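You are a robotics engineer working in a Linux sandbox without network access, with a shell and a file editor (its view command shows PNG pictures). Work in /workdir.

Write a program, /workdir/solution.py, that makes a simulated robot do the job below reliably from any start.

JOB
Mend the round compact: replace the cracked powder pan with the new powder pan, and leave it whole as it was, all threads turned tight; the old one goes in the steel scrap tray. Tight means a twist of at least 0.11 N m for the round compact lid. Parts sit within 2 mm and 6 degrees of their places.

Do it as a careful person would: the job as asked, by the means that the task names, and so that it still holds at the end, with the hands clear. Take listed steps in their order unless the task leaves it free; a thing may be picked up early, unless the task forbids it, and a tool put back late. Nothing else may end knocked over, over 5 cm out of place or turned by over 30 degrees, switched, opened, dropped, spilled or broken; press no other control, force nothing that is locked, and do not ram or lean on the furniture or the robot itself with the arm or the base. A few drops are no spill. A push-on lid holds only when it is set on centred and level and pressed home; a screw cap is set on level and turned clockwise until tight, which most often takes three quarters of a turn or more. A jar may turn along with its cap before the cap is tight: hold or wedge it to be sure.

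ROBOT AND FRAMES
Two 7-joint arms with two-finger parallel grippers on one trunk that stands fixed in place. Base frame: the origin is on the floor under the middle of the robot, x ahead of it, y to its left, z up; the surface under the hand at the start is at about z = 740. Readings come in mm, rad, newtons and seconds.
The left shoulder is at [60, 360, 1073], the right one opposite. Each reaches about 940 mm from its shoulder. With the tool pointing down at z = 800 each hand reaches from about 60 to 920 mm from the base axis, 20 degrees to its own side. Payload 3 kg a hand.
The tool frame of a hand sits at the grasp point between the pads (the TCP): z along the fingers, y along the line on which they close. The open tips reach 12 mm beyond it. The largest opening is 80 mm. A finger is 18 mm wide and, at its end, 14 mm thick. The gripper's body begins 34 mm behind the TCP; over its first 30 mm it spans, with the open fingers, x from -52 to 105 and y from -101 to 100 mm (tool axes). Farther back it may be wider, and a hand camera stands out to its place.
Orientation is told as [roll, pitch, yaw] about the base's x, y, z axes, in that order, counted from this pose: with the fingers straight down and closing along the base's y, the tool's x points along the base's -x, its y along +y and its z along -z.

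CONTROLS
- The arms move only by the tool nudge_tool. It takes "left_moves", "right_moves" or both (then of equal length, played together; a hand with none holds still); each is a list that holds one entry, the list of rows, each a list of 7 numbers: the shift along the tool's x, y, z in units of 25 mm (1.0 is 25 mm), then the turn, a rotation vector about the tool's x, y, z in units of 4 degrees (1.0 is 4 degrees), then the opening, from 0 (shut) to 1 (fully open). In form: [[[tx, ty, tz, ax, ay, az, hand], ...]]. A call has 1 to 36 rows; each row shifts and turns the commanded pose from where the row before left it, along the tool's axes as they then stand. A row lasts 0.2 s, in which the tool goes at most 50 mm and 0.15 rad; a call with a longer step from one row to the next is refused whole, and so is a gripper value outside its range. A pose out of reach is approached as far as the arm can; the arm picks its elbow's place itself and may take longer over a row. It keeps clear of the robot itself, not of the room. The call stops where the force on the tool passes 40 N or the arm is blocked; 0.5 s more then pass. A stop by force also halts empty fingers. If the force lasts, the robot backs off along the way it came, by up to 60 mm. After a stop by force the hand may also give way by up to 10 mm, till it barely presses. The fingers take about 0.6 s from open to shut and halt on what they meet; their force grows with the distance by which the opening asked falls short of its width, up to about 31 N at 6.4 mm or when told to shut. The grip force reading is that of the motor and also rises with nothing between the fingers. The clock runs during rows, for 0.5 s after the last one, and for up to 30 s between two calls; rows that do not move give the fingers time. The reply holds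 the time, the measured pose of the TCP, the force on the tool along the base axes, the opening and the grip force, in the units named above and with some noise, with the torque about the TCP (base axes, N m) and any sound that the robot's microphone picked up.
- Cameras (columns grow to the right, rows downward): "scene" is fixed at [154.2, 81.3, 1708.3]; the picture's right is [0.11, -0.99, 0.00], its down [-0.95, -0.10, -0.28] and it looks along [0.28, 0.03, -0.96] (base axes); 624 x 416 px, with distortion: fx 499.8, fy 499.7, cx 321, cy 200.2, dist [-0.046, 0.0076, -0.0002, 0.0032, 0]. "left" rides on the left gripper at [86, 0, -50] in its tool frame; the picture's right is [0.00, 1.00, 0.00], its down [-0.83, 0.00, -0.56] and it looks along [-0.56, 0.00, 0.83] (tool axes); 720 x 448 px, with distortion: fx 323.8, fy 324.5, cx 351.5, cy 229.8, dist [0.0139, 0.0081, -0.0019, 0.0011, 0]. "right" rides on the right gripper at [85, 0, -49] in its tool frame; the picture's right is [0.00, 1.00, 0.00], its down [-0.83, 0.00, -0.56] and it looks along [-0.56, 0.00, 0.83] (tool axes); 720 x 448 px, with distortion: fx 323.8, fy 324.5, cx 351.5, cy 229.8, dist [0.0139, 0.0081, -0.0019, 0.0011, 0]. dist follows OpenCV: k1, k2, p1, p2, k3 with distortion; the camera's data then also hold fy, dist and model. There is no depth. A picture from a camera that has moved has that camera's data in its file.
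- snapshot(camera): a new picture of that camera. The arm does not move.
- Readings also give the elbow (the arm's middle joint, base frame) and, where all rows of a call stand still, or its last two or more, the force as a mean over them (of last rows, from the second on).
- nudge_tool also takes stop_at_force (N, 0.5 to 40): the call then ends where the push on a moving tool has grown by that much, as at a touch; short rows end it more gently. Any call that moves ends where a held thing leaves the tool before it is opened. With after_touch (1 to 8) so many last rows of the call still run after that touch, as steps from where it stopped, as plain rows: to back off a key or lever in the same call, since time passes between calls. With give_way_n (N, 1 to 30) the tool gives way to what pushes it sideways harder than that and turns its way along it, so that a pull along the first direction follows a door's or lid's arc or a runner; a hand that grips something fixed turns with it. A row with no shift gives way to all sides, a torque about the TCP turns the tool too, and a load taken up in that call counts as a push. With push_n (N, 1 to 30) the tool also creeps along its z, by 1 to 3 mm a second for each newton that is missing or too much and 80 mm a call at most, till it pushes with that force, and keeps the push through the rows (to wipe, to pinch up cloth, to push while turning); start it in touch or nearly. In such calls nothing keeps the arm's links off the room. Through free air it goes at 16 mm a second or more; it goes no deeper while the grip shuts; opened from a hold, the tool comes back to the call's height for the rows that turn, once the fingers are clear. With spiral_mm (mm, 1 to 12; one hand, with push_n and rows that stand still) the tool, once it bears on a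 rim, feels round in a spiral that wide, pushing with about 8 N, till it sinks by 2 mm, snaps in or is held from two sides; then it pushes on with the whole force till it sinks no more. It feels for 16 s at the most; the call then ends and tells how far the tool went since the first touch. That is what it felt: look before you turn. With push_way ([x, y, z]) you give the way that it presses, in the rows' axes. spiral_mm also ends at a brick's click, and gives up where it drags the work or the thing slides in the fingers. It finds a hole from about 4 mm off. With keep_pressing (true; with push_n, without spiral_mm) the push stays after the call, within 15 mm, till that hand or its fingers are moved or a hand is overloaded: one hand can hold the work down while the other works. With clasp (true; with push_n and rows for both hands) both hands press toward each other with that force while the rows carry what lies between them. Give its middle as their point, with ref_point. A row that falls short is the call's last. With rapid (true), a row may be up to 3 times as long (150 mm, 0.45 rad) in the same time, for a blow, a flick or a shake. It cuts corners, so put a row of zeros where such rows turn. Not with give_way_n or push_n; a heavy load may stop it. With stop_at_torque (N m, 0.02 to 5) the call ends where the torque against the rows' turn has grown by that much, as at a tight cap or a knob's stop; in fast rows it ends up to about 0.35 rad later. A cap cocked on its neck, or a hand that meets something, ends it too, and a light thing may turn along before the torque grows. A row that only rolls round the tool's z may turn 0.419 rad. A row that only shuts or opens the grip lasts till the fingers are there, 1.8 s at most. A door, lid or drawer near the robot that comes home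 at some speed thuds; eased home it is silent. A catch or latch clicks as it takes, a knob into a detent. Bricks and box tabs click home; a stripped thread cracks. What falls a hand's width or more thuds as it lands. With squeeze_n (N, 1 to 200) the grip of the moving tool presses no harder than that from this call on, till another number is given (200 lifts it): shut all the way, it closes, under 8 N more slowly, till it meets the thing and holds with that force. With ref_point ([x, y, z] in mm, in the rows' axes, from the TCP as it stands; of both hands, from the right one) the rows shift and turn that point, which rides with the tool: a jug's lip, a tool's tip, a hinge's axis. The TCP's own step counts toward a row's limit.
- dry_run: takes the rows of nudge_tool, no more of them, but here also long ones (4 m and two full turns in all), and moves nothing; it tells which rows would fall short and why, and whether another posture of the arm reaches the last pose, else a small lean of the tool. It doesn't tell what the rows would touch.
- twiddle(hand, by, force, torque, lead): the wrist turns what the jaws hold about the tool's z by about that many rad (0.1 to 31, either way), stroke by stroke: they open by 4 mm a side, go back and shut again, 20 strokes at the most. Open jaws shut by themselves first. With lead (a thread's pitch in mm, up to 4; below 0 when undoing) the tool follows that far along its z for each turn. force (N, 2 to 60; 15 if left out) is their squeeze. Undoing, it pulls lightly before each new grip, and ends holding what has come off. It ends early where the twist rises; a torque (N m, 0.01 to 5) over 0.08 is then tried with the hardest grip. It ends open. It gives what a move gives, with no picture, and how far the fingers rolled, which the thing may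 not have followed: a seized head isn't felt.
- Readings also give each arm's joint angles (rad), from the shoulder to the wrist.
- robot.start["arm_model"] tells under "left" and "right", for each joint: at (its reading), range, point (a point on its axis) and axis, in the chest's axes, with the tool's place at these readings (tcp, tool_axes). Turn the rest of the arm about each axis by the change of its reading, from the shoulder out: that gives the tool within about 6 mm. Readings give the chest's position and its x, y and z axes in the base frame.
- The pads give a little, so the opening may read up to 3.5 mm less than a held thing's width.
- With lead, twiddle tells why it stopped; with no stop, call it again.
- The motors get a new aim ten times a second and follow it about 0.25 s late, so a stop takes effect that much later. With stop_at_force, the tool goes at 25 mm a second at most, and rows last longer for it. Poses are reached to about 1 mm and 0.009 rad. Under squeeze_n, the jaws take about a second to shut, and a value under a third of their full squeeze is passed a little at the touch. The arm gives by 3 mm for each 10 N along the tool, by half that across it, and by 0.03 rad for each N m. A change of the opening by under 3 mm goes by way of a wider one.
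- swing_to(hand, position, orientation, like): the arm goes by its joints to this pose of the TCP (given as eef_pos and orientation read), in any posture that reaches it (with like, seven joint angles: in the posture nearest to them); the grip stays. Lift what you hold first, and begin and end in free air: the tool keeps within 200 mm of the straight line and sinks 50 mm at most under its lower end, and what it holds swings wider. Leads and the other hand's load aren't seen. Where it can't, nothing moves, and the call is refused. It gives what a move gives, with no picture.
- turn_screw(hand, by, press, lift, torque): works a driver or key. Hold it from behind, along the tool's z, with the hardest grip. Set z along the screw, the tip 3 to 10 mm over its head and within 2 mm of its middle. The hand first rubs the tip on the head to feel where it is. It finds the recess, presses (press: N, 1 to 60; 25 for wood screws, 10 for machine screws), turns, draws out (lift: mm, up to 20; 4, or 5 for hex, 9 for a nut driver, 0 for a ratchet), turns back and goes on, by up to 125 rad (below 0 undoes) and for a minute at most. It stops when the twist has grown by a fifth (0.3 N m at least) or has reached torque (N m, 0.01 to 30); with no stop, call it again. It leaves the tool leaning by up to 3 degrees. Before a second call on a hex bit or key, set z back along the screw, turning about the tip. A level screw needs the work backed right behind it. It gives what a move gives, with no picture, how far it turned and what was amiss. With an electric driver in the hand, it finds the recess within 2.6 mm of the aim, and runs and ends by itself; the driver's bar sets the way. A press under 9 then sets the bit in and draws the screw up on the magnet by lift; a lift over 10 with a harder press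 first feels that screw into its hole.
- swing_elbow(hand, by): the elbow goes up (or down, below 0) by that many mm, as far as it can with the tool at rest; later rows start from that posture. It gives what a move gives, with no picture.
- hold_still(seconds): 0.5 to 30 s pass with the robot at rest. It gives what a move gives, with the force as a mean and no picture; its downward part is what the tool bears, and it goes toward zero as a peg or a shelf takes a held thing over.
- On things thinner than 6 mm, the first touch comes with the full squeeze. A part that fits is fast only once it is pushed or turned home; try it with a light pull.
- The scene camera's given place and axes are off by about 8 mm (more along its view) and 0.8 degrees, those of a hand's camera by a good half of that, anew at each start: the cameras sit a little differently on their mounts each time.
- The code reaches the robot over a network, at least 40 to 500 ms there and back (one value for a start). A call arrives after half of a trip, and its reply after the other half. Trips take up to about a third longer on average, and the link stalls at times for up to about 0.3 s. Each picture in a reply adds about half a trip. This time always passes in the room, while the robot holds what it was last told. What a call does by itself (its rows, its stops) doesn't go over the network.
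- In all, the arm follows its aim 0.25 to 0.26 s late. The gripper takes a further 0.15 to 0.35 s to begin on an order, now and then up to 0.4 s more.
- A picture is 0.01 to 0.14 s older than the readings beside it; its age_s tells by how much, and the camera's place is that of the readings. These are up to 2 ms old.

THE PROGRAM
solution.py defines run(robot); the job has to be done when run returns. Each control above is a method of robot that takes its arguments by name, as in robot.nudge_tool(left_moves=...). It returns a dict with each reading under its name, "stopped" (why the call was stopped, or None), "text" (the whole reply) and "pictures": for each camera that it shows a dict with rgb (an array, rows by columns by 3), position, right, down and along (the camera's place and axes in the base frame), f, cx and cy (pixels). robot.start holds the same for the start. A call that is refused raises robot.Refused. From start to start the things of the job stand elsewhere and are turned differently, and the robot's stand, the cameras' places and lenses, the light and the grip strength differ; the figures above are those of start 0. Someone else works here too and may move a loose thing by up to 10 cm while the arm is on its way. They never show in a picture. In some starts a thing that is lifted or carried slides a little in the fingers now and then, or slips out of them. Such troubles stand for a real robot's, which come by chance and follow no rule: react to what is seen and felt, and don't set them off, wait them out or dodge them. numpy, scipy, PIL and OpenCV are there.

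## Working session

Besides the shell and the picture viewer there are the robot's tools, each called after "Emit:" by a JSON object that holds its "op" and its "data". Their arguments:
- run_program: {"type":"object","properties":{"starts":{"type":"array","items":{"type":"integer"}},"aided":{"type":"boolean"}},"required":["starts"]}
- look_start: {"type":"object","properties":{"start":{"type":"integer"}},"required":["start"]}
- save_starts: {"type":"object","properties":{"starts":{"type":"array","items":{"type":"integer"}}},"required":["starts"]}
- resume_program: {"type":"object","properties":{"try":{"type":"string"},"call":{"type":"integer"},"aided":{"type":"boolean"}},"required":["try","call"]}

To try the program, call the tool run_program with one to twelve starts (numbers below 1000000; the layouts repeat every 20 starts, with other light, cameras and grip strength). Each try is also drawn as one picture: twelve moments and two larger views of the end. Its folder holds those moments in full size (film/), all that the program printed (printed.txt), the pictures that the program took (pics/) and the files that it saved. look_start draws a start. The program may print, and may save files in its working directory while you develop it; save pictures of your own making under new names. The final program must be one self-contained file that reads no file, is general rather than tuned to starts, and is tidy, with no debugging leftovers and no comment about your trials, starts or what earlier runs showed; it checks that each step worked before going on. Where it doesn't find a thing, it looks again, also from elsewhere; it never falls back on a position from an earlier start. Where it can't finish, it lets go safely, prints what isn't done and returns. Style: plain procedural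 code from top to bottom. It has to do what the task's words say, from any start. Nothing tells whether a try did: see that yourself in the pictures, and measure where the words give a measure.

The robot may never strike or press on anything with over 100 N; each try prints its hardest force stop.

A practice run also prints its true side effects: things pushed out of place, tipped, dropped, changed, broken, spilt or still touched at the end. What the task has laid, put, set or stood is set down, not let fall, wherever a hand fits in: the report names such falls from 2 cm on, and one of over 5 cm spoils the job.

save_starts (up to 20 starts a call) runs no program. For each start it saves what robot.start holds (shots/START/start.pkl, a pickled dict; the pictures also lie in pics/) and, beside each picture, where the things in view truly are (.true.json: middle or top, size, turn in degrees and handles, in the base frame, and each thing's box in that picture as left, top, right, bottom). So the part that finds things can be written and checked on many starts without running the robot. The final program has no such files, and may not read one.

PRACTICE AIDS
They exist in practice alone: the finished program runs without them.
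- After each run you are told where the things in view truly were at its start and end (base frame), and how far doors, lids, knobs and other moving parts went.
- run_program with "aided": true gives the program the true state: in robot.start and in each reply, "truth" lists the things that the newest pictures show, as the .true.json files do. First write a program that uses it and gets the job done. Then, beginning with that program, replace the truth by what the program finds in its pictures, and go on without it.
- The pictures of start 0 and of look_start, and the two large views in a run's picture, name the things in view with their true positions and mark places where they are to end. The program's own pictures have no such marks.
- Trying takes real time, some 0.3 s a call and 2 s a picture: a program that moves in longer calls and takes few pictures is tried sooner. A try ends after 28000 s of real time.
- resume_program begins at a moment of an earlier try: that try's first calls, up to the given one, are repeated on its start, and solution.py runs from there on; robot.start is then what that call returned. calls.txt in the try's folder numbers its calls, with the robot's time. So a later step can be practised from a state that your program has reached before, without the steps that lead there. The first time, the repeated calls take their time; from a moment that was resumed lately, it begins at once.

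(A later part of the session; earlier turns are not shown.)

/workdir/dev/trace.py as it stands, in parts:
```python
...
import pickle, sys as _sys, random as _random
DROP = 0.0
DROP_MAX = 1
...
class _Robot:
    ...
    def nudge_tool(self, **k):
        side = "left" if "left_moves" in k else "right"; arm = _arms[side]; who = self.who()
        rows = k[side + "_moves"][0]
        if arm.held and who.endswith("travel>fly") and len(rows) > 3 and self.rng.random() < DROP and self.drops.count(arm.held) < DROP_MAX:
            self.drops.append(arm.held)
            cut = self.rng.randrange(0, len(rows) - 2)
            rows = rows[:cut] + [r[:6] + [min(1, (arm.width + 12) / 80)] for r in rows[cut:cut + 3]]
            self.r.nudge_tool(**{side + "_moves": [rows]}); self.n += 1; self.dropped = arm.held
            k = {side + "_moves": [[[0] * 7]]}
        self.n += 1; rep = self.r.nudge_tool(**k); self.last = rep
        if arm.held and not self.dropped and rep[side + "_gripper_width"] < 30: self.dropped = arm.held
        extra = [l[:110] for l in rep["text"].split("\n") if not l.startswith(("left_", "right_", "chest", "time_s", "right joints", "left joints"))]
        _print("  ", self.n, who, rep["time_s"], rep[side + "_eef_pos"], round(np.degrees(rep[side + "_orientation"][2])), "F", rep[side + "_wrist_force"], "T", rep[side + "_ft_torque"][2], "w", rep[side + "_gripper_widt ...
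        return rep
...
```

```bash
cd /workdir && cat dev/main.py dev/trace.py | sed 's/^DROP = 0.0/DROP = 0.3/; s/if arm.held and who.endswith("travel>fly")/if arm.held == "lid" and who.endswith("travel>fly")/' > solution.py; python3 -m py_compile solution.py
```

```text
(no output)
```

Emit:
{"op": "run_program", "data": {"starts": [151,25,100,102,106,107,113,116,117,118], "aided": true}}

```text
start 151: the program ran to its end; ended at 901 s after 427 calls; force stops 0; side effects: none; picture: runs/055_start151/film.png
truly, at the start (base frame, mm): round compact base middle [390.0, -23.0, 760.0], turned -58.0 degrees; new powder pan middle [564.0, -66.0, 758.0], turned -140.0 degrees; round compact lid middle [390.0, -23.0, 780.0], turned -58.0 degrees; scrap tray top [558.0, 101.0, 756.0], turned -90.0 degrees; steel scrap tray middle [558.0, 101.0, 759.0], turned -90.0 degrees; repairs work board middle [487.0, -63.0, 746.0], turned -90.0 degrees; black sock tray middle [635.0, -525.0, 757.0], turned -90.0 degrees; compact leaflet middle [835.0, -20.0, 873.0], turned -76.0 degrees
truly, at the end (base frame, mm): round compact base middle [397.0, -31.0, 760.0], turned -59.0 degrees; round compact lid middle [397.0, -31.0, 780.0], turned 56.0 degrees; cracked powder pan middle [560.0, 102.0, 762.0], turned -99.0 degrees; scrap tray top [558.0, 101.0, 756.0], turned -90.0 degrees; steel scrap tray middle [558.0, 101.0, 759.0], turned -90.0 degrees; repairs work board middle [487.0, -64.0, 746.0], turned -90.0 degrees; compact leaflet middle [835.0, -20.0, 873.0], turned -76.0 degrees; black sock tray middle [635.0, -525.0, 757.0], turned -90.0 degrees; pink face cloth middle [406.0, -765.0, 761.0]
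Mishap: the lid slipped in the fingers or out of them.
DROP lid [422.0, -68.0, 781.0] tilt 34 call 68
The compact is mended and the cracked pan is in the scrap tray.

start 25: the program ran to its end; ended at 844 s after 445 calls; force stops 0; side effects: none; picture: runs/055_start25/film.png
truly, at the start (base frame, mm): round compact base middle [486.0, 24.0, 760.0], turned -60.0 degrees; new powder pan middle [521.0, -107.0, 758.0], turned 100.0 degrees; round compact lid middle [486.0, 24.0, 780.0], turned -60.0 degrees; scrap tray top [501.0, 152.0, 756.0], turned -22.0 degrees; steel scrap tray middle [501.0, 152.0, 759.0], turned -22.0 degrees; repairs work board middle [523.0, 80.0, 746.0], turned -92.0 degrees; compact leaflet middle [868.0, 188.0, 873.0], turned -90.0 degrees; black sock tray middle [685.0, -375.0, 757.0], turned -90.0 degrees
truly, at the end (base frame, mm): round compact base middle [494.0, 19.0, 760.0], turned -62.0 degrees; round compact lid middle [494.0, 19.0, 780.0], turned 144.0 degrees; cracked powder pan middle [501.0, 153.0, 762.0], turned -27.0 degrees; scrap tray top [502.0, 152.0, 756.0], turned -22.0 degrees; steel scrap tray middle [502.0, 152.0, 759.0], turned -22.0 degrees; repairs work board middle [524.0, 80.0, 746.0], turned -92.0 degrees; pink face cloth middle [456.0, -615.0, 761.0]; compact leaflet middle [868.0, 188.0, 873.0], turned -90.0 degrees; white guest towel middle [646.0, -600.0, 757.0]
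Mishap: the lid slipped in the fingers or out of them.
DROP lid [600.0, 18.0, 768.0] tilt 180 call 290
The compact is mended and the cracked pan is in the scrap tray.

start 100: the program ran to its end; ended at 815 s after 419 calls; force stops 0; side effects: none; picture: runs/055_start100/film.png
truly, at the start (base frame, mm): round compact base middle [388.0, 12.0, 760.0], turned -130.0 degrees; new powder pan middle [397.0, 104.0, 758.0], turned 2.0 degrees; round compact lid middle [388.0, 12.0, 780.0], turned -130.0 degrees; scrap tray top [504.0, 231.0, 756.0], turned -90.0 degrees; steel scrap tray middle [504.0, 231.0, 759.0], turned -90.0 degrees; compact leaflet middle [739.0, 70.0, 873.0], turned -96.0 degrees; repairs work board middle [434.0, 66.0, 746.0], turned -90.0 degrees; black sock tray middle [585.0, -425.0, 757.0], turned -90.0 degrees
truly, at the end (base frame, mm): round compact base middle [394.0, 4.0, 760.0], turned -131.0 degrees; round compact lid middle [394.0, 4.0, 780.0], turned -101.0 degrees; cracked powder pan middle [505.0, 228.0, 762.0], turned -142.0 degrees; scrap tray top [504.0, 231.0, 756.0], turned -90.0 degrees; steel scrap tray middle [504.0, 231.0, 759.0], turned -90.0 degrees; repairs work board middle [434.0, 66.0, 746.0], turned -90.0 degrees; compact leaflet middle [739.0, 70.0, 873.0], turned -96.0 degrees; pink face cloth middle [356.0, -665.0, 761.0]; black sock tray middle [585.0, -425.0, 757.0], turned -90.0 degrees; white guest towel middle [546.0, -650.0, 757.0]
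Mishap: the lid slipped in the fingers or out of them.
DROP lid [449.0, -39.0, 768.0] tilt 0 call 69
The compact is mended and the cracked pan is in the scrap tray.

start 102: the program ran to its end; ended at 568 s after 343 calls; force stops 0; side effects: none; picture: runs/055_start102/film.png
truly, at the start (base frame, mm): round compact base middle [531.0, 46.0, 760.0], turned -104.0 degrees; new powder pan middle [444.0, 7.0, 758.0], turned 17.0 degrees; round compact lid middle [531.0, 46.0, 780.0], turned -104.0 degrees; scrap tray top [561.0, 179.0, 756.0], turned -91.0 degrees; steel scrap tray middle [561.0, 179.0, 759.0], turned -91.0 degrees; repairs work board middle [489.0, 15.0, 746.0], turned -91.0 degrees; compact leaflet middle [795.0, 55.0, 873.0], turned -95.0 degrees
truly, at the end (base frame, mm): round compact base middle [543.0, 40.0, 760.0], turned -104.0 degrees; round compact lid middle [543.0, 40.0, 780.0], turned -55.0 degrees; cracked powder pan middle [559.0, 181.0, 762.0], turned -144.0 degrees; scrap tray top [561.0, 178.0, 756.0], turned -91.0 degrees; steel scrap tray middle [561.0, 178.0, 759.0], turned -91.0 degrees; compact leaflet middle [795.0, 55.0, 873.0], turned -95.0 degrees; repairs work board middle [489.0, 14.0, 746.0], turned -91.0 degrees; pink face cloth middle [406.0, -715.0, 761.0]; black sock tray middle [635.0, -475.0, 757.0], turned -90.0 degrees; white guest towel middle [596.0, -700.0, 757.0]
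The compact is mended and the cracked pan is in the scrap tray.

start 106: the program ran to its end; ended at 616 s after 340 calls; force stops 0; side effects: none; picture: runs/055_start106/film.png
truly, at the start (base frame, mm): round compact base middle [502.0, -39.0, 760.0], turned -124.0 degrees; new powder pan middle [352.0, 35.0, 758.0], turned -12.0 degrees; round compact lid middle [502.0, -39.0, 780.0], turned -124.0 degrees; scrap tray top [498.0, 179.0, 756.0], turned -88.0 degrees; steel scrap tray middle [498.0, 179.0, 759.0], turned -88.0 degrees; repairs work board middle [433.0, 12.0, 746.0], turned -88.0 degrees; compact leaflet middle [758.0, -24.0, 873.0], turned -89.0 degrees; black sock tray middle [585.0, -475.0, 757.0], turned -90.0 degrees
truly, at the end (base frame, mm): round compact base middle [510.0, -45.0, 760.0], turned -126.0 degrees; round compact lid middle [510.0, -45.0, 780.0], turned -76.0 degrees; cracked powder pan middle [499.0, 178.0, 762.0], turned -166.0 degrees; scrap tray top [499.0, 179.0, 756.0], turned -88.0 degrees; steel scrap tray middle [499.0, 179.0, 759.0], turned -88.0 degrees; repairs work board middle [433.0, 12.0, 746.0], turned -88.0 degrees; compact leaflet middle [758.0, -24.0, 873.0], turned -89.0 degrees; black sock tray middle [585.0, -475.0, 757.0], turned -90.0 degrees; pink face cloth middle [356.0, -715.0, 761.0]; white guest towel middle [546.0, -700.0, 757.0]
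The compact is mended and the cracked pan is in the scrap tray.

start 107: the program ran to its end; ended at 616 s after 386 calls; force stops 0; side effects: none; picture: runs/055_start107/film.png
truly, at the start (base frame, mm): round compact base middle [437.0, -19.0, 760.0], turned -95.0 degrees; new powder pan middle [416.0, -190.0, 758.0], turned -81.0 degrees; round compact lid middle [437.0, -19.0, 780.0], turned -95.0 degrees; scrap tray top [561.0, -46.0, 756.0], turned -47.0 degrees; repairs work board middle [491.0, -57.0, 746.0], turned -91.0 degrees; steel scrap tray middle [561.0, -46.0, 759.0], turned -47.0 degrees; black sock tray middle [635.0, -475.0, 757.0], turned -90.0 degrees; compact leaflet middle [793.0, -36.0, 873.0], turned -91.0 degrees
truly, at the end (base frame, mm): round compact base middle [442.0, -8.0, 760.0], turned -97.0 degrees; new powder pan middle [442.0, -8.0, 770.0], turned -87.0 degrees; powder puff middle [441.0, -7.0, 785.0], turned -98.0 degrees; gold bezel middle [442.0, -8.0, 776.0], turned -98.0 degrees; round compact lid middle [442.0, -8.0, 780.0], turned -30.0 degrees; cracked powder pan middle [559.0, -45.0, 762.0], turned -91.0 degrees; scrap tray top [561.0, -46.0, 756.0], turned -47.0 degrees; steel scrap tray middle [561.0, -46.0, 759.0], turned -47.0 degrees; compact leaflet middle [793.0, -36.0, 873.0], turned -91.0 degrees; repairs work board middle [491.0, -57.0, 746.0], turned -91.0 degrees
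The compact is mended and the cracked pan is in the scrap tray.

start 113: the program ran to its end; ended at 628 s after 327 calls; force stops 0; side effects: none; picture: runs/055_start113/film.png
truly, at the start (base frame, mm): round compact base middle [563.0, -164.0, 760.0], turned -51.0 degrees; new powder pan middle [484.0, 23.0, 758.0], turned 135.0 degrees; round compact lid middle [563.0, -164.0, 780.0], turned -51.0 degrees; scrap tray top [612.0, 3.0, 756.0], turned 117.0 degrees; steel scrap tray middle [612.0, 3.0, 759.0], turned 117.0 degrees; repairs work board middle [526.0, -9.0, 746.0], turned -92.0 degrees; black sock tray middle [685.0, -475.0, 757.0], turned -90.0 degrees; compact leaflet middle [823.0, -20.0, 873.0], turned -93.0 degrees; pink face cloth middle [456.0, -715.0, 761.0]; white guest towel middle [646.0, -700.0, 757.0]
truly, at the end (base frame, mm): round compact base middle [574.0, -158.0, 760.0], turned -51.0 degrees; new powder pan middle [574.0, -158.0, 770.0], turned 135.0 degrees; powder puff middle [574.0, -159.0, 785.0], turned -52.0 degrees; gold bezel middle [574.0, -158.0, 776.0], turned -140.0 degrees; round compact lid middle [574.0, -158.0, 780.0], turned 2.0 degrees; cracked powder pan middle [610.0, 4.0, 762.0], turned -61.0 degrees; scrap tray top [612.0, 4.0, 756.0], turned 117.0 degrees; steel scrap tray middle [612.0, 4.0, 759.0], turned 117.0 degrees; compact leaflet middle [823.0, -20.0, 873.0], turned -93.0 degrees; repairs work board middle [527.0, -9.0, 746.0], turned -92.0 degrees
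The compact is mended and the cracked pan is in the scrap tray.

start 116: the program ran to its end; ended at 753 s after 393 calls; force stops 0; side effects: none; picture: runs/055_start116/film.png
truly, at the start (base frame, mm): round compact base middle [473.0, 3.0, 760.0], turned -77.0 degrees; new powder pan middle [402.0, 39.0, 758.0], turned 88.0 degrees; round compact lid middle [473.0, 3.0, 780.0], turned -77.0 degrees; scrap tray top [509.0, 143.0, 756.0], turned -91.0 degrees; steel scrap tray middle [509.0, 143.0, 759.0], turned -91.0 degrees; compact leaflet middle [783.0, 55.0, 873.0], turned -106.0 degrees; black sock tray middle [585.0, -525.0, 757.0], turned -90.0 degrees; repairs work board middle [437.0, -21.0, 746.0], turned -91.0 degrees
truly, at the end (base frame, mm): round compact base middle [480.0, -7.0, 760.0], turned -81.0 degrees; round compact lid middle [480.0, -7.0, 780.0], turned -27.0 degrees; cracked powder pan middle [505.0, 142.0, 762.0], turned -120.0 degrees; scrap tray top [510.0, 143.0, 756.0], turned -91.0 degrees; steel scrap tray middle [510.0, 143.0, 759.0], turned -91.0 degrees; repairs work board middle [438.0, -21.0, 746.0], turned -91.0 degrees; compact leaflet middle [783.0, 55.0, 873.0], turned -106.0 degrees; black sock tray middle [585.0, -525.0, 757.0], turned -90.0 degrees; pink face cloth middle [356.0, -765.0, 761.0]; white guest towel middle [546.0, -750.0, 757.0]
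Mishap: the fingers closed to 0 mm, which isn't the new pan.
The compact is mended and the cracked pan is in the scrap tray.

start 117: the program ran to its end; ended at 627 s after 331 calls; force stops 0; side effects: none; picture: runs/055_start117/film.png
truly, at the start (base frame, mm): round compact base middle [377.0, 29.0, 760.0], turned -109.0 degrees; new powder pan middle [515.0, -26.0, 758.0], turned -12.0 degrees; round compact lid middle [377.0, 29.0, 780.0], turned -109.0 degrees; scrap tray top [514.0, 163.0, 756.0], turned -92.0 degrees; compact leaflet middle [734.0, -88.0, 873.0], turned -88.0 degrees; steel scrap tray middle [514.0, 163.0, 759.0], turned -92.0 degrees; repairs work board middle [438.0, 1.0, 746.0], turned -92.0 degrees; black sock tray middle [585.0, -475.0, 757.0], turned -90.0 degrees
truly, at the end (base frame, mm): round compact base middle [385.0, 23.0, 760.0], turned -111.0 degrees; round compact lid middle [385.0, 23.0, 780.0], turned -58.0 degrees; cracked powder pan middle [514.0, 165.0, 762.0], turned -150.0 degrees; scrap tray top [514.0, 163.0, 756.0], turned -92.0 degrees; steel scrap tray middle [514.0, 163.0, 759.0], turned -92.0 degrees; repairs work board middle [438.0, 1.0, 746.0], turned -92.0 degrees; compact leaflet middle [734.0, -88.0, 873.0], turned -88.0 degrees; black sock tray middle [585.0, -475.0, 757.0], turned -90.0 degrees; pink face cloth middle [356.0, -715.0, 761.0]; white guest towel middle [546.0, -700.0, 757.0]
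The compact is mended and the cracked pan is in the scrap tray.

start 118: the program ran to its end; ended at 643 s after 352 calls; force stops 0; side effects: none; picture: runs/055_start118/film.png
truly, at the start (base frame, mm): round compact base middle [614.0, -107.0, 760.0], turned -95.0 degrees; new powder pan middle [540.0, -30.0, 758.0], turned -137.0 degrees; round compact lid middle [614.0, -107.0, 780.0], turned -95.0 degrees; scrap tray top [614.0, -255.0, 756.0], turned -109.0 degrees; compact leaflet middle [886.0, 70.0, 873.0], turned -96.0 degrees; steel scrap tray middle [614.0, -255.0, 759.0], turned -109.0 degrees; repairs work board middle [579.0, -76.0, 746.0], turned -90.0 degrees; black sock tray middle [735.0, -525.0, 757.0], turned -90.0 degrees
truly, at the end (base frame, mm): round compact base middle [624.0, -103.0, 760.0], turned -96.0 degrees; new powder pan middle [624.0, -103.0, 770.0], turned -127.0 degrees; powder puff middle [625.0, -103.0, 785.0], turned -97.0 degrees; gold bezel middle [624.0, -103.0, 776.0], turned -111.0 degrees; round compact lid middle [624.0, -103.0, 780.0], turned -43.0 degrees; cracked powder pan middle [610.0, -253.0, 762.0], turned -61.0 degrees; scrap tray top [614.0, -254.0, 756.0], turned -109.0 degrees; steel scrap tray middle [614.0, -254.0, 759.0], turned -109.0 degrees; repairs work board middle [579.0, -75.0, 746.0], turned -90.0 degrees; black sock tray middle [735.0, -525.0, 757.0], turned -90.0 degrees; compact leaflet middle [886.0, 70.0, 873.0], turned -96.0 degrees
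The compact is mended and the cracked pan is in the scrap tray.
```

```bash
cd /workdir && grep -H "^END" runs/055_*/trace.txt | cut -c10-; cp dev/main.py dev/main_v8.py; cp dev/main.py solution.py && awk 'length>120{print FILENAME": "FNR": "length}' solution.py; python3 -m py_compile solution.py; grep -n -i "truth\|open(\|pickle\|debug\|trial" solution.py; wc -l solution.py
```

```text
start100/trace.txt:END pan [0, 0] z770 t0 y83 bezel [0, 0] z776 t0 y30 puff [0, 0] z785 t0 y-1 lid [0, 0] z780 t0 y30
start102/trace.txt:END pan [0, 0] z770 t0 y114 bezel [0, 0] z776 t0 y-2 puff [0, -1] z785 t0 y0 lid [0, 0] z780 t0 y49
start106/trace.txt:END pan [0, 1] z770 t0 y108 bezel [0, 0] z776 t0 y-31 puff [0, 1] z785 t0 y0 lid [0, 0] z780 t0 y50
start107/trace.txt:END pan [0, 0] z770 t0 y10 bezel [0, 0] z776 t0 y-1 puff [-1, 1] z785 t0 y-1 lid [0, 0] z780 t0 y67
start113/trace.txt:END pan [0, 0] z770 t0 y-174 bezel [0, 0] z776 t0 y-89 puff [0, -1] z785 t0 y-1 lid [0, 0] z780 t0 y53
start116/trace.txt:END pan [0, -1] z770 t0 y161 bezel [0, 0] z776 t0 y0 puff [-1, -1] z785 t0 y0 lid [0, 0] z780 t0 y54
start117/trace.txt:END pan [1, -1] z770 t0 y78 bezel [0, 0] z776 t0 y0 puff [0, -1] z785 t0 y0 lid [0, 0] z780 t0 y53
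start118/trace.txt:END pan [0, 0] z770 t0 y-31 bezel [0, 0] z776 t0 y-15 puff [1, 0] z785 t0 y-1 lid [0, 0] z780 t0 y53
start151/trace.txt:END pan [1, 0] z770 t0 y-77 bezel [0, 0] z776 t0 y1 puff [0, 0] z785 t0 y0 lid [0, 0] z780 t0 y115
start25/trace.txt:END pan [0, 0] z770 t0 y172 bezel [0, 0] z776 t0 y-16 lid [0, 0] z780 t0 y-154
898 solution.py
```

Emit:
{"op": "run_program", "data": {"starts": [3010,3011,3012,3013,3014,3015,3016,3017,3018,3019]}}

```text
start 3010: the program ran to its end; ended at 663 s after 353 calls; force stops 0; side effects: none; picture: runs/056_start3010/film.png
truly, at the start (base frame, mm): round compact base middle [350.0, -7.0, 760.0], turned -105.0 degrees; new powder pan middle [444.0, -18.0, 758.0], turned 178.0 degrees; round compact lid middle [350.0, -7.0, 780.0], turned -105.0 degrees; scrap tray top [510.0, 201.0, 756.0], turned -93.0 degrees; steel scrap tray middle [510.0, 201.0, 759.0], turned -93.0 degrees; repairs work board middle [432.0, 40.0, 746.0], turned -93.0 degrees; black sock tray middle [585.0, -475.0, 757.0], turned -90.0 degrees; compact leaflet middle [771.0, 80.0, 873.0], turned -93.0 degrees
truly, at the end (base frame, mm): round compact base middle [353.0, -9.0, 760.0], turned -107.0 degrees; round compact lid middle [353.0, -9.0, 780.0], turned -39.0 degrees; cracked powder pan middle [513.0, 203.0, 762.0], turned -146.0 degrees; scrap tray top [510.0, 201.0, 756.0], turned -93.0 degrees; steel scrap tray middle [510.0, 201.0, 759.0], turned -93.0 degrees; repairs work board middle [432.0, 39.0, 746.0], turned -93.0 degrees; compact leaflet middle [771.0, 80.0, 873.0], turned -93.0 degrees; black sock tray middle [585.0, -475.0, 757.0], turned -90.0 degrees; pink face cloth middle [356.0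, -715.0, 761.0]; white guest towel middle [546.0, -700.0, 757.0]
The compact is mended and the cracked pan is in the scrap tray.

start 3011: the program ran to its end; ended at 728 s after 439 calls; force stops 0; side effects: none; picture: runs/056_start3011/film.png
truly, at the start (base frame, mm): round compact base middle [390.0, -23.0, 760.0], turned -58.0 degrees; new powder pan middle [564.0, -66.0, 758.0], turned -140.0 degrees; round compact lid middle [390.0, -23.0, 780.0], turned -58.0 degrees; scrap tray top [558.0, 102.0, 756.0], turned -90.0 degrees; steel scrap tray middle [558.0, 102.0, 759.0], turned -90.0 degrees; repairs work board middle [487.0, -63.0, 746.0], turned -90.0 degrees; compact leaflet middle [835.0, -19.0, 873.0], turned -76.0 degrees
truly, at the end (base frame, mm): round compact base middle [399.0, -27.0, 760.0], turned -59.0 degrees; round compact lid middle [399.0, -27.0, 780.0], turned -7.0 degrees; cracked powder pan middle [560.0, 102.0, 762.0], turned -99.0 degrees; scrap tray top [559.0, 101.0, 756.0], turned -90.0 degrees; steel scrap tray middle [559.0, 101.0, 759.0], turned -90.0 degrees; repairs work board middle [488.0, -63.0, 746.0], turned -90.0 degrees; compact leaflet middle [835.0, -19.0, 873.0], turned -76.0 degrees; black sock tray middle [635.0, -525.0, 757.0], turned -90.0 degrees; pink face cloth middle [406.0, -765.0, 761.0]
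Mishap: the fingers closed to 0 mm, which isn't the new pan.
The compact is mended and the cracked pan is in the scrap tray.

start 3012: the program ran to its end; ended at 668 s after 335 calls; force stops 0; side effects: none; picture: runs/056_start3012/film.png
truly, at the start (base frame, mm): new powder pan middle [404.0, -149.0, 758.0], turned -136.0 degrees; round compact lid middle [361.0, 5.0, 780.0], turned -53.0 degrees; scrap tray top [501.0, 124.0, 756.0], turned -17.0 degrees; steel scrap tray middle [501.0, 124.0, 759.0], turned -17.0 degrees; black sock tray middle [635.0, -375.0, 757.0], turned -90.0 degrees; repairs work board middle [478.0, 44.0, 746.0], turned -91.0 degrees; compact leaflet middle [829.0, 103.0, 873.0], turned -105.0 degrees
truly, at the end (base frame, mm): round compact lid middle [364.0, -2.0, 780.0], turned -2.0 degrees; cracked powder pan middle [503.0, 122.0, 762.0], turned -19.0 degrees; scrap tray top [502.0, 123.0, 756.0], turned -17.0 degrees; steel scrap tray middle [502.0, 123.0, 759.0], turned -17.0 degrees; repairs work board middle [479.0, 44.0, 746.0], turned -91.0 degrees; compact leaflet middle [829.0, 103.0, 873.0], turned -105.0 degrees; pink face cloth middle [406.0, -615.0, 761.0]; white guest towel middle [596.0, -600.0, 757.0]; black sock tray middle [635.0, -375.0, 757.0], turned -90.0 degrees
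The compact is mended and the cracked pan is in the scrap tray.

start 3013: the program ran to its end; ended at 565 s after 352 calls; force stops 0; side effects: none; picture: runs/056_start3013/film.png
truly, at the start (base frame, mm): round compact base middle [563.0, -164.0, 760.0], turned -51.0 degrees; new powder pan middle [484.0, 23.0, 758.0], turned 135.0 degrees; round compact lid middle [563.0, -164.0, 780.0], turned -51.0 degrees; scrap tray top [612.0, 4.0, 756.0], turned 117.0 degrees; compact leaflet middle [823.0, -19.0, 873.0], turned -93.0 degrees; steel scrap tray middle [612.0, 4.0, 759.0], turned 117.0 degrees; repairs work board middle [526.0, -9.0, 746.0], turned -92.0 degrees; black sock tray middle [685.0, -475.0, 757.0], turned -90.0 degrees
truly, at the end (base frame, mm): round compact base middle [574.0, -160.0, 760.0], turned -50.0 degrees; new powder pan middle [574.0, -160.0, 770.0], turned 130.0 degrees; round compact lid middle [574.0, -160.0, 780.0], turned 3.0 degrees; cracked powder pan middle [609.0, 2.0, 762.0], turned -71.0 degrees; scrap tray top [612.0, 4.0, 756.0], turned 117.0 degrees; steel scrap tray middle [612.0, 4.0, 759.0], turned 117.0 degrees; compact leaflet middle [823.0, -19.0, 873.0], turned -93.0 degrees; repairs work board middle [527.0, -9.0, 746.0], turned -92.0 degrees
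The compact is mended and the cracked pan is in the scrap tray.

start 3014: the program ran to its end; ended at 674 s after 350 calls; force stops 0; side effects: none; picture: runs/056_start3014/film.png
truly, at the start (base frame, mm): round compact base middle [577.0, -129.0, 760.0], turned -31.0 degrees; new powder pan middle [473.0, -50.0, 758.0], turned -22.0 degrees; round compact lid middle [577.0, -129.0, 780.0], turned -31.0 degrees; scrap tray top [547.0, 95.0, 756.0], turned -168.0 degrees; compact leaflet middle [857.0, 107.0, 873.0], turned -90.0 degrees; steel scrap tray middle [547.0, 95.0, 759.0], turned -168.0 degrees; repairs work board middle [541.0, 17.0, 746.0], turned -89.0 degrees; black sock tray middle [685.0, -425.0, 757.0], turned -90.0 degrees
truly, at the end (base frame, mm): round compact base middle [587.0, -127.0, 760.0], turned -33.0 degrees; new powder pan middle [587.0, -127.0, 770.0], turned -12.0 degrees; round compact lid middle [587.0, -127.0, 780.0], turned 20.0 degrees; cracked powder pan middle [546.0, 93.0, 762.0], turned -57.0 degrees; scrap tray top [547.0, 95.0, 756.0], turned -168.0 degrees; steel scrap tray middle [547.0, 95.0, 759.0], turned -168.0 degrees; repairs work board middle [541.0, 17.0, 746.0], turned -89.0 degrees; compact leaflet middle [857.0, 107.0, 873.0], turned -90.0 degrees
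The compact is mended and the cracked pan is in the scrap tray.

start 3015: the program ran to its end; ended at 606 s after 362 calls; force stops 0; side effects: none; picture: runs/056_start3015/film.png
truly, at the start (base frame, mm): round compact base middle [474.0, 72.0, 760.0], turned -121.0 degrees; new powder pan middle [482.0, -42.0, 758.0], turned -42.0 degrees; round compact lid middle [474.0, 72.0, 780.0], turned -121.0 degrees; scrap tray top [496.0, 215.0, 756.0], turned -116.0 degrees; steel scrap tray middle [496.0, 215.0, 759.0], turned -116.0 degrees; repairs work board middle [474.0, 131.0, 746.0], turned -89.0 degrees; compact leaflet middle [820.0, 145.0, 873.0], turned -83.0 degrees
truly, at the end (base frame, mm): round compact base middle [481.0, 68.0, 760.0], turned -123.0 degrees; cracked powder pan middle [497.0, 215.0, 762.0], turned -102.0 degrees; scrap tray top [496.0, 214.0, 756.0], turned -116.0 degrees; steel scrap tray middle [496.0, 214.0, 759.0], turned -116.0 degrees; repairs work board middle [474.0, 131.0, 746.0], turned -89.0 degrees; compact leaflet middle [820.0, 145.0, 873.0], turned -83.0 degrees; pink face cloth middle [406.0, -615.0, 761.0]; white guest towel middle [596.0, -600.0, 757.0]; black sock tray middle [635.0, -375.0, 757.0], turned -90.0 degrees
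The compact is mended and the cracked pan is in the scrap tray.

start 3016: the program ran to its end; ended at 561 s after 326 calls; force stops 0; side effects: none; picture: runs/056_start3016/film.png
truly, at the start (base frame, mm): round compact base middle [473.0, 2.0, 760.0], turned -78.0 degrees; new powder pan middle [402.0, 39.0, 758.0], turned 88.0 degrees; round compact lid middle [473.0, 2.0, 780.0], turned -78.0 degrees; scrap tray top [510.0, 143.0, 756.0], turned -91.0 degrees; steel scrap tray middle [510.0, 143.0, 759.0], turned -91.0 degrees; repairs work board middle [437.0, -21.0, 746.0], turned -91.0 degrees; compact leaflet middle [783.0, 55.0, 873.0], turned -106.0 degrees; black sock tray middle [585.0, -525.0, 757.0], turned -90.0 degrees
truly, at the end (base frame, mm): round compact base middle [484.0, -6.0, 760.0], turned -80.0 degrees; round compact lid middle [484.0, -6.0, 780.0], turned -28.0 degrees; cracked powder pan middle [506.0, 143.0, 762.0], turned -119.0 degrees; scrap tray top [510.0, 143.0, 756.0], turned -91.0 degrees; steel scrap tray middle [510.0, 143.0, 759.0], turned -91.0 degrees; repairs work board middle [438.0, -21.0, 746.0], turned -91.0 degrees; compact leaflet middle [783.0, 55.0, 873.0], turned -106.0 degrees; black sock tray middle [585.0, -525.0, 757.0], turned -90.0 degrees; pink face cloth middle [356.0, -765.0, 761.0]; white guest towel middle [546.0, -750.0, 757.0]
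The compact is mended and the cracked pan is in the scrap tray.

start 3017: the program ran to its end; ended at 580 s after 357 calls; force stops 0; side effects: none; picture: runs/056_start3017/film.png
truly, at the start (base frame, mm): round compact base middle [377.0, 29.0, 760.0], turned -109.0 degrees; new powder pan middle [515.0, -26.0, 758.0], turned -12.0 degrees; round compact lid middle [377.0, 29.0, 780.0], turned -109.0 degrees; scrap tray top [514.0, 163.0, 756.0], turned -92.0 degrees; compact leaflet middle [734.0, -88.0, 873.0], turned -88.0 degrees; repairs work board middle [438.0, 1.0, 746.0], turned -92.0 degrees; steel scrap tray middle [514.0, 163.0, 759.0], turned -92.0 degrees
truly, at the end (base frame, mm): round compact base middle [383.0, 23.0, 760.0], turned -112.0 degrees; round compact lid middle [383.0, 23.0, 780.0], turned -61.0 degrees; cracked powder pan middle [516.0, 164.0, 762.0], turned -151.0 degrees; scrap tray top [514.0, 163.0, 756.0], turned -92.0 degrees; steel scrap tray middle [514.0, 163.0, 759.0], turned -92.0 degrees; repairs work board middle [438.0, 1.0, 746.0], turned -92.0 degrees; compact leaflet middle [734.0, -88.0, 873.0], turned -88.0 degrees; black sock tray middle [585.0, -475.0, 757.0], turned -90.0 degrees; pink face cloth middle [356.0, -715.0, 761.0]; white guest towel middle [546.0, -700.0, 757.0]
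The compact is mended and the cracked pan is in the scrap tray.

start 3018: the program ran to its end; ended at 582 s after 327 calls; force stops 0; side effects: none; picture: runs/056_start3018/film.png
truly, at the start (base frame, mm): round compact base middle [614.0, -107.0, 760.0], turned -95.0 degrees; new powder pan middle [540.0, -30.0, 758.0], turned -137.0 degrees; round compact lid middle [614.0, -107.0, 780.0], turned -95.0 degrees; scrap tray top [614.0, -255.0, 756.0], turned -109.0 degrees; steel scrap tray middle [614.0, -255.0, 759.0], turned -109.0 degrees; repairs work board middle [579.0, -76.0, 746.0], turned -90.0 degrees; black sock tray middle [735.0, -525.0, 757.0], turned -90.0 degrees
truly, at the end (base frame, mm): round compact base middle [624.0, -101.0, 760.0], turned -95.0 degrees; new powder pan middle [624.0, -101.0, 770.0], turned -140.0 degrees; round compact lid middle [624.0, -101.0, 780.0], turned -44.0 degrees; cracked powder pan middle [612.0, -255.0, 762.0], turned -61.0 degrees; scrap tray top [614.0, -254.0, 756.0], turned -109.0 degrees; steel scrap tray middle [614.0, -254.0, 759.0], turned -109.0 degrees; repairs work board middle [579.0, -75.0, 746.0], turned -90.0 degrees; black sock tray middle [735.0, -525.0, 757.0], turned -90.0 degrees; compact leaflet middle [886.0, 70.0, 873.0], turned -96.0 degrees
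The compact is mended and the cracked pan is in the scrap tray.

start 3019: the program ran to its end; ended at 599 s after 369 calls; force stops 0; side effects: none; picture: runs/056_start3019/film.png
truly, at the start (base frame, mm): new powder pan middle [454.0, -107.0, 758.0], turned 135.0 degrees; round compact lid middle [352.0, -4.0, 780.0], turned -125.0 degrees; scrap tray top [498.0, 58.0, 756.0], turned -161.0 degrees; steel scrap tray middle [498.0, 58.0, 759.0], turned -161.0 degrees; compact leaflet middle [754.0, 16.0, 873.0], turned -96.0 degrees; repairs work board middle [445.0, -10.0, 746.0], turned -90.0 degrees; black sock tray middle [585.0, -475.0, 757.0], turned -90.0 degrees
truly, at the end (base frame, mm): round compact base middle [359.0, 2.0, 760.0], turned -127.0 degrees; new powder pan middle [359.0, 1.0, 770.0], turned 98.0 degrees; round compact lid middle [359.0, 2.0, 780.0], turned -92.0 degrees; cracked powder pan middle [497.0, 57.0, 762.0], turned -151.0 degrees; scrap tray top [498.0, 58.0, 756.0], turned -161.0 degrees; steel scrap tray middle [498.0, 58.0, 759.0], turned -161.0 degrees; repairs work board middle [445.0, -10.0, 746.0], turned -90.0 degrees; compact leaflet middle [754.0, 16.0, 873.0], turned -96.0 degrees
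The compact is mended and the cracked pan is in the scrap tray.
```

```bash
cd /workdir; cmp solution.py dev/main.py && cmp solution.py runs/056_start3015/solution.py && echo same; for d in runs/056_*; do echo $d $(ls $d/pics/*.png | wc -l) $(cat $d/printed.txt | tr '\n' '|'); done; python3 - <<'E'
import glob,cv2,numpy as np,os
rows=[]
for d in sorted(glob.glob('runs/056_*')):
    fs=sorted(glob.glob(d+'/pics/*.png'))
    ims=[]
    for f in fs[-10:]:
        im=cv2.resize(cv2.imread(f)[:, 130:590],(160,156),interpolation=cv2.INTER_AREA)
        cv2.putText(im,d[-4:]+' '+os.path.basename(f)[:3],(2,150),0,0.4,(0,255,255),1); ims.append(im)
    rows.append(np.hstack(ims))
cv2.imwrite('dev/m.png',np.vstack(rows))
E
```

```text
same
runs/056_start3010 54 The compact is mended and the cracked pan is in the scrap tray.|
runs/056_start3011 61 Mishap: the fingers closed to 0 mm, which isn't the new pan.|The compact is mended and the cracked pan is in the scrap tray.|
runs/056_start3012 54 The compact is mended and the cracked pan is in the scrap tray.|
runs/056_start3013 54 The compact is mended and the cracked pan is in the scrap tray.|
runs/056_start3014 54 The compact is mended and the cracked pan is in the scrap tray.|
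runs/056_start3015 56 The compact is mended and the cracked pan is in the scrap tray.|
runs/056_start3016 54 The compact is mended and the cracked pan is in the scrap tray.|
runs/056_start3017 54 The compact is mended and the cracked pan is in the scrap tray.|
runs/056_start3018 54 The compact is mended and the cracked pan is in the scrap tray.|
runs/056_start3019 54 The compact is mended and the cracked pan is in the scrap tray.|
```

View /workdir/dev/m.png

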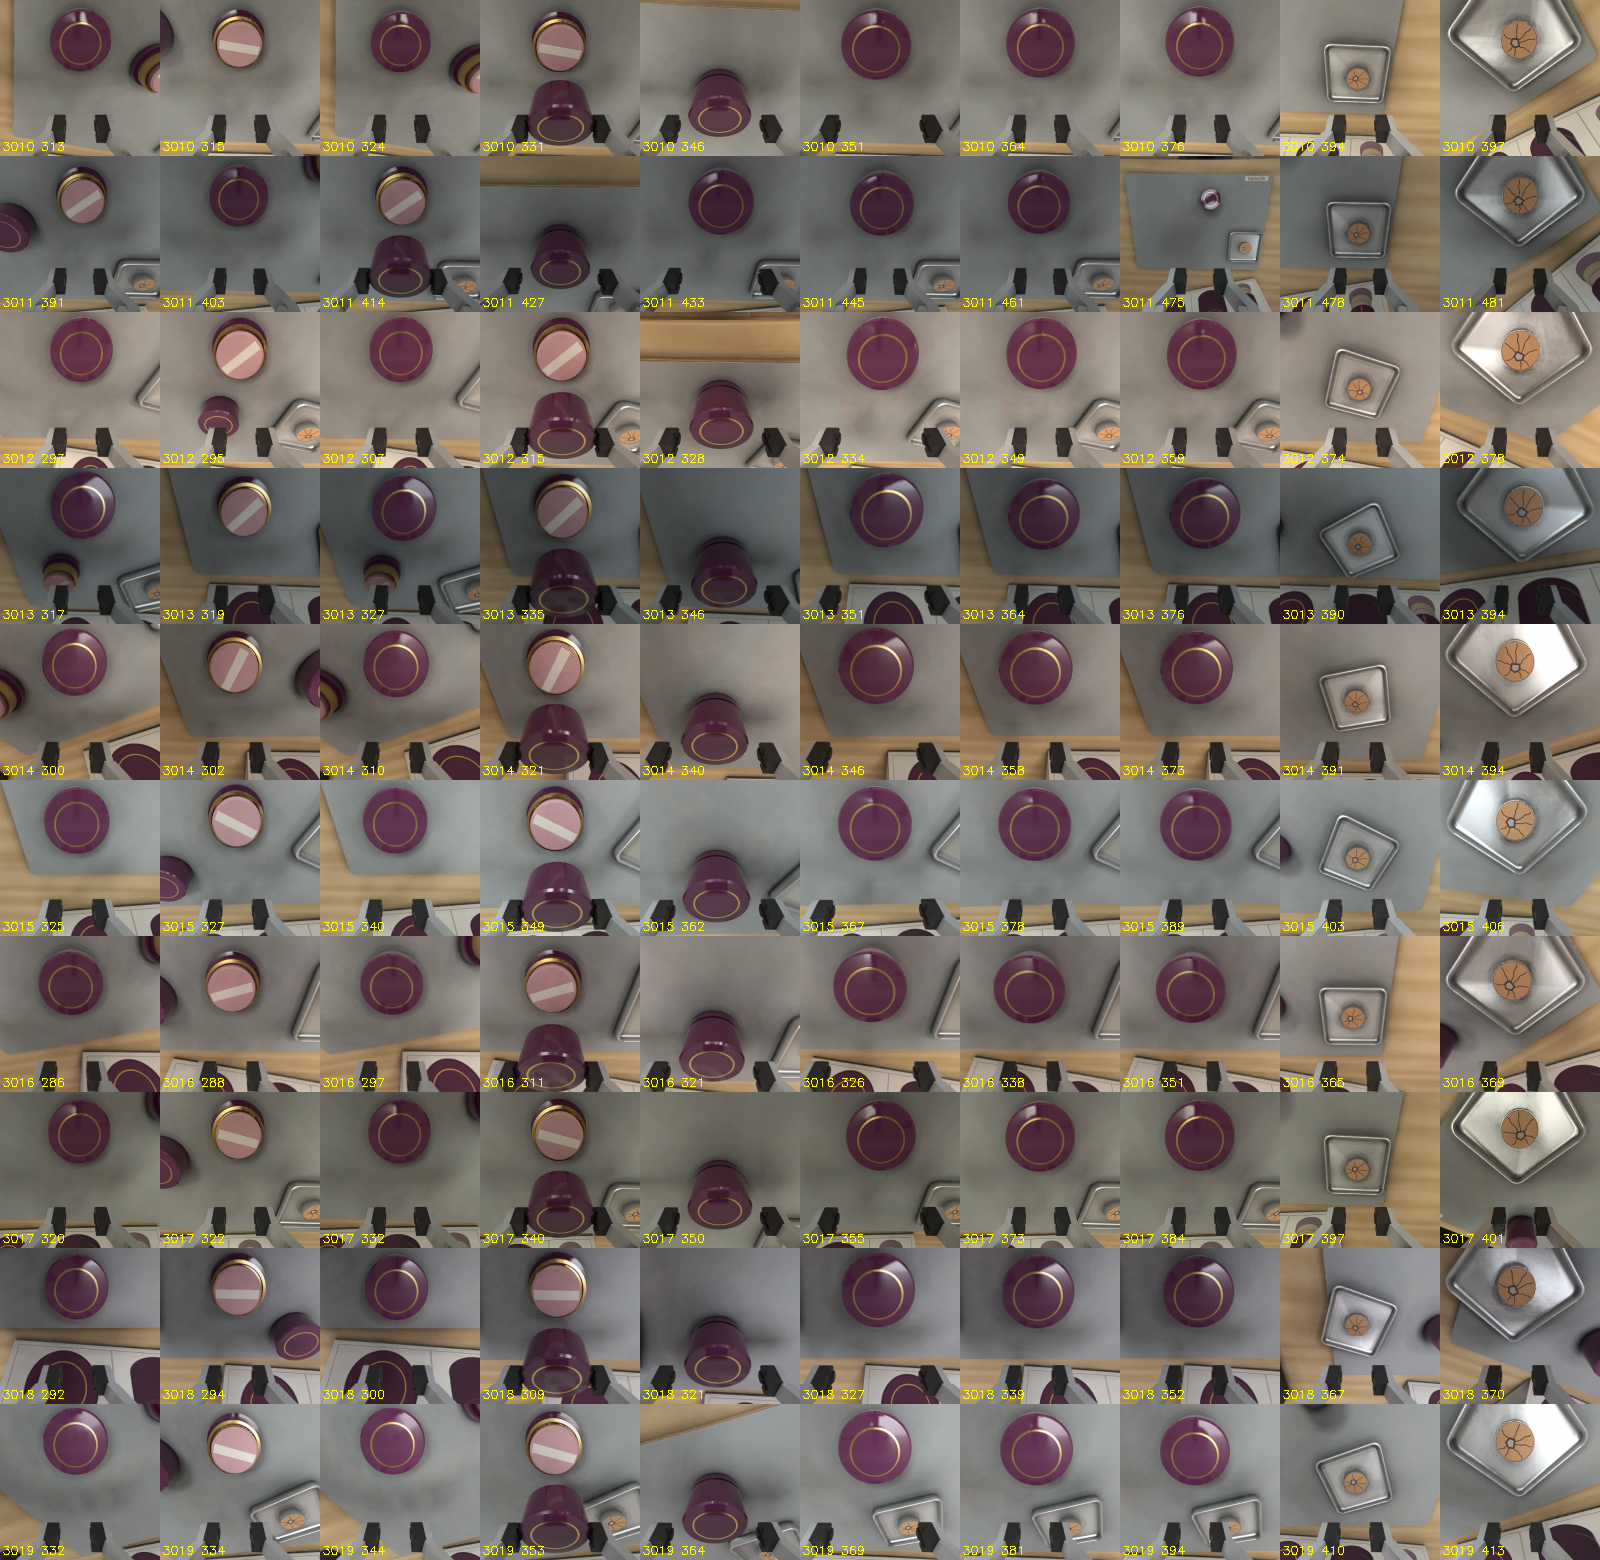

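View /workdir/runs/056_start3015/film.png

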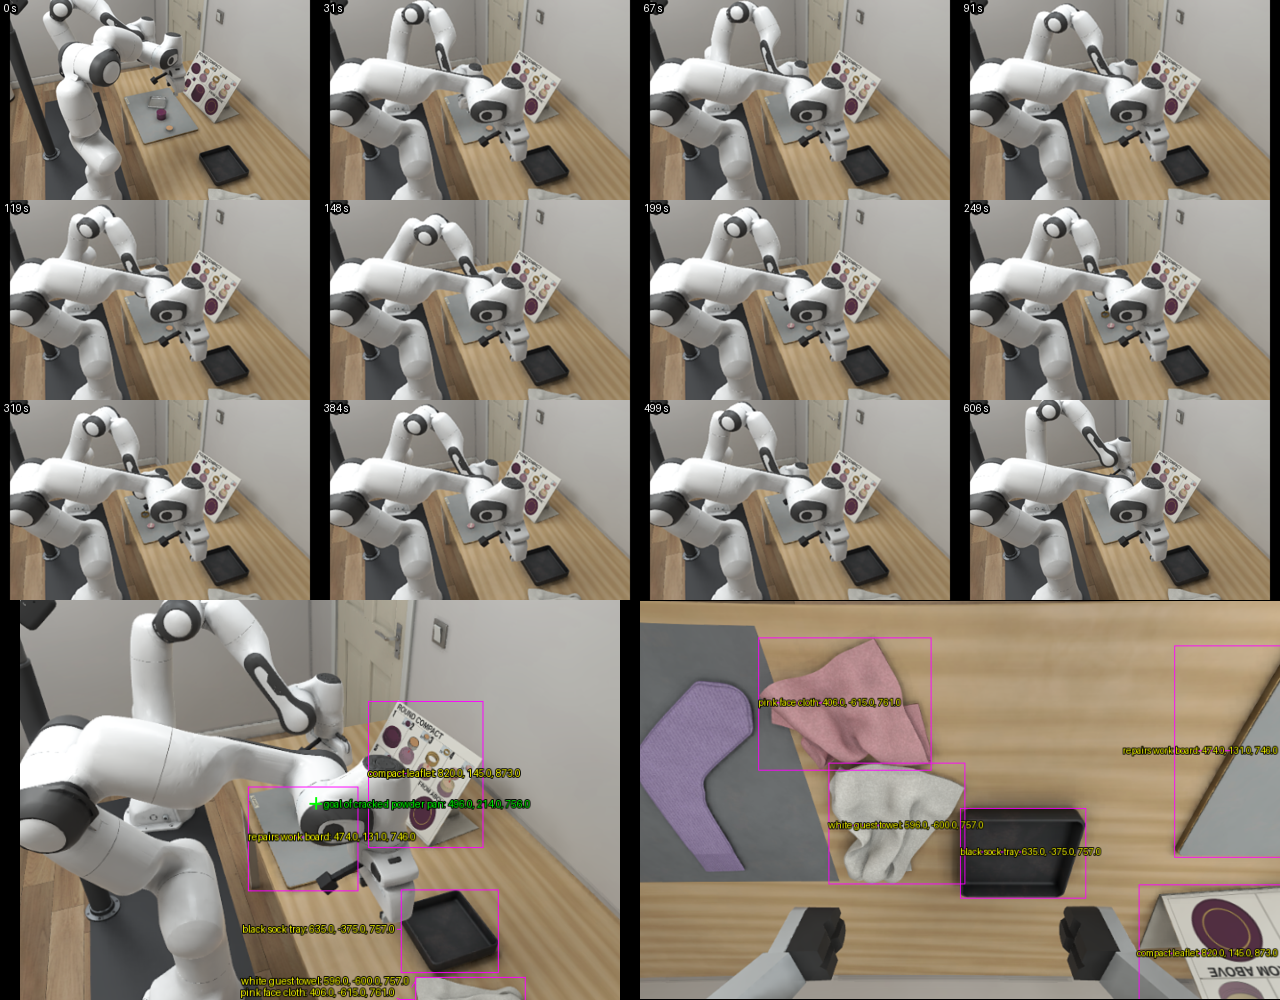

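```bash
cd /workdir && python3 - <<'E'
import glob,cv2,numpy as np,os
rows=[]
for d in sorted(glob.glob('runs/056_*')):
    fs=sorted(glob.glob(d+'/pics/*.png'))
    ims=[]
    for f in fs[-25:-13]:
        im=cv2.resize(cv2.imread(f)[:330, 190:520],(132,132),interpolation=cv2.INTER_AREA)
        cv2.putText(im,d[-4:]+' '+os.path.basename(f)[:3],(2,126),0,0.4,(0,255,255),1); ims.append(im)
    rows.append(np.hstack(ims))
cv2.imwrite('dev/m2.png',np.vstack(rows))
fs=sorted(glob.glob('runs/056_start3011/pics/*.png'))[23:35]+['runs/056_start3015/pics/403_left.png','runs/056_start3015/pics/406_left.png']+sorted(glob.glob('runs/056_start3012/pics/*.png'))[-2:]
ims=[]
for f in fs:
    im=cv2.resize(cv2.imread(f),(400,249),interpolation=cv2.INTER_AREA); cv2.putText(im,f[14:18]+' '+os.path.basename(f)[:-4],(3,14),0,0.5,(0,255,255),1); ims.append(im)
cv2.imwrite('dev/m3.png',np.vstack([np.hstack(ims[i:i+4]) for i in range(0,16,4)]))
E
```

```text
(no output)
```

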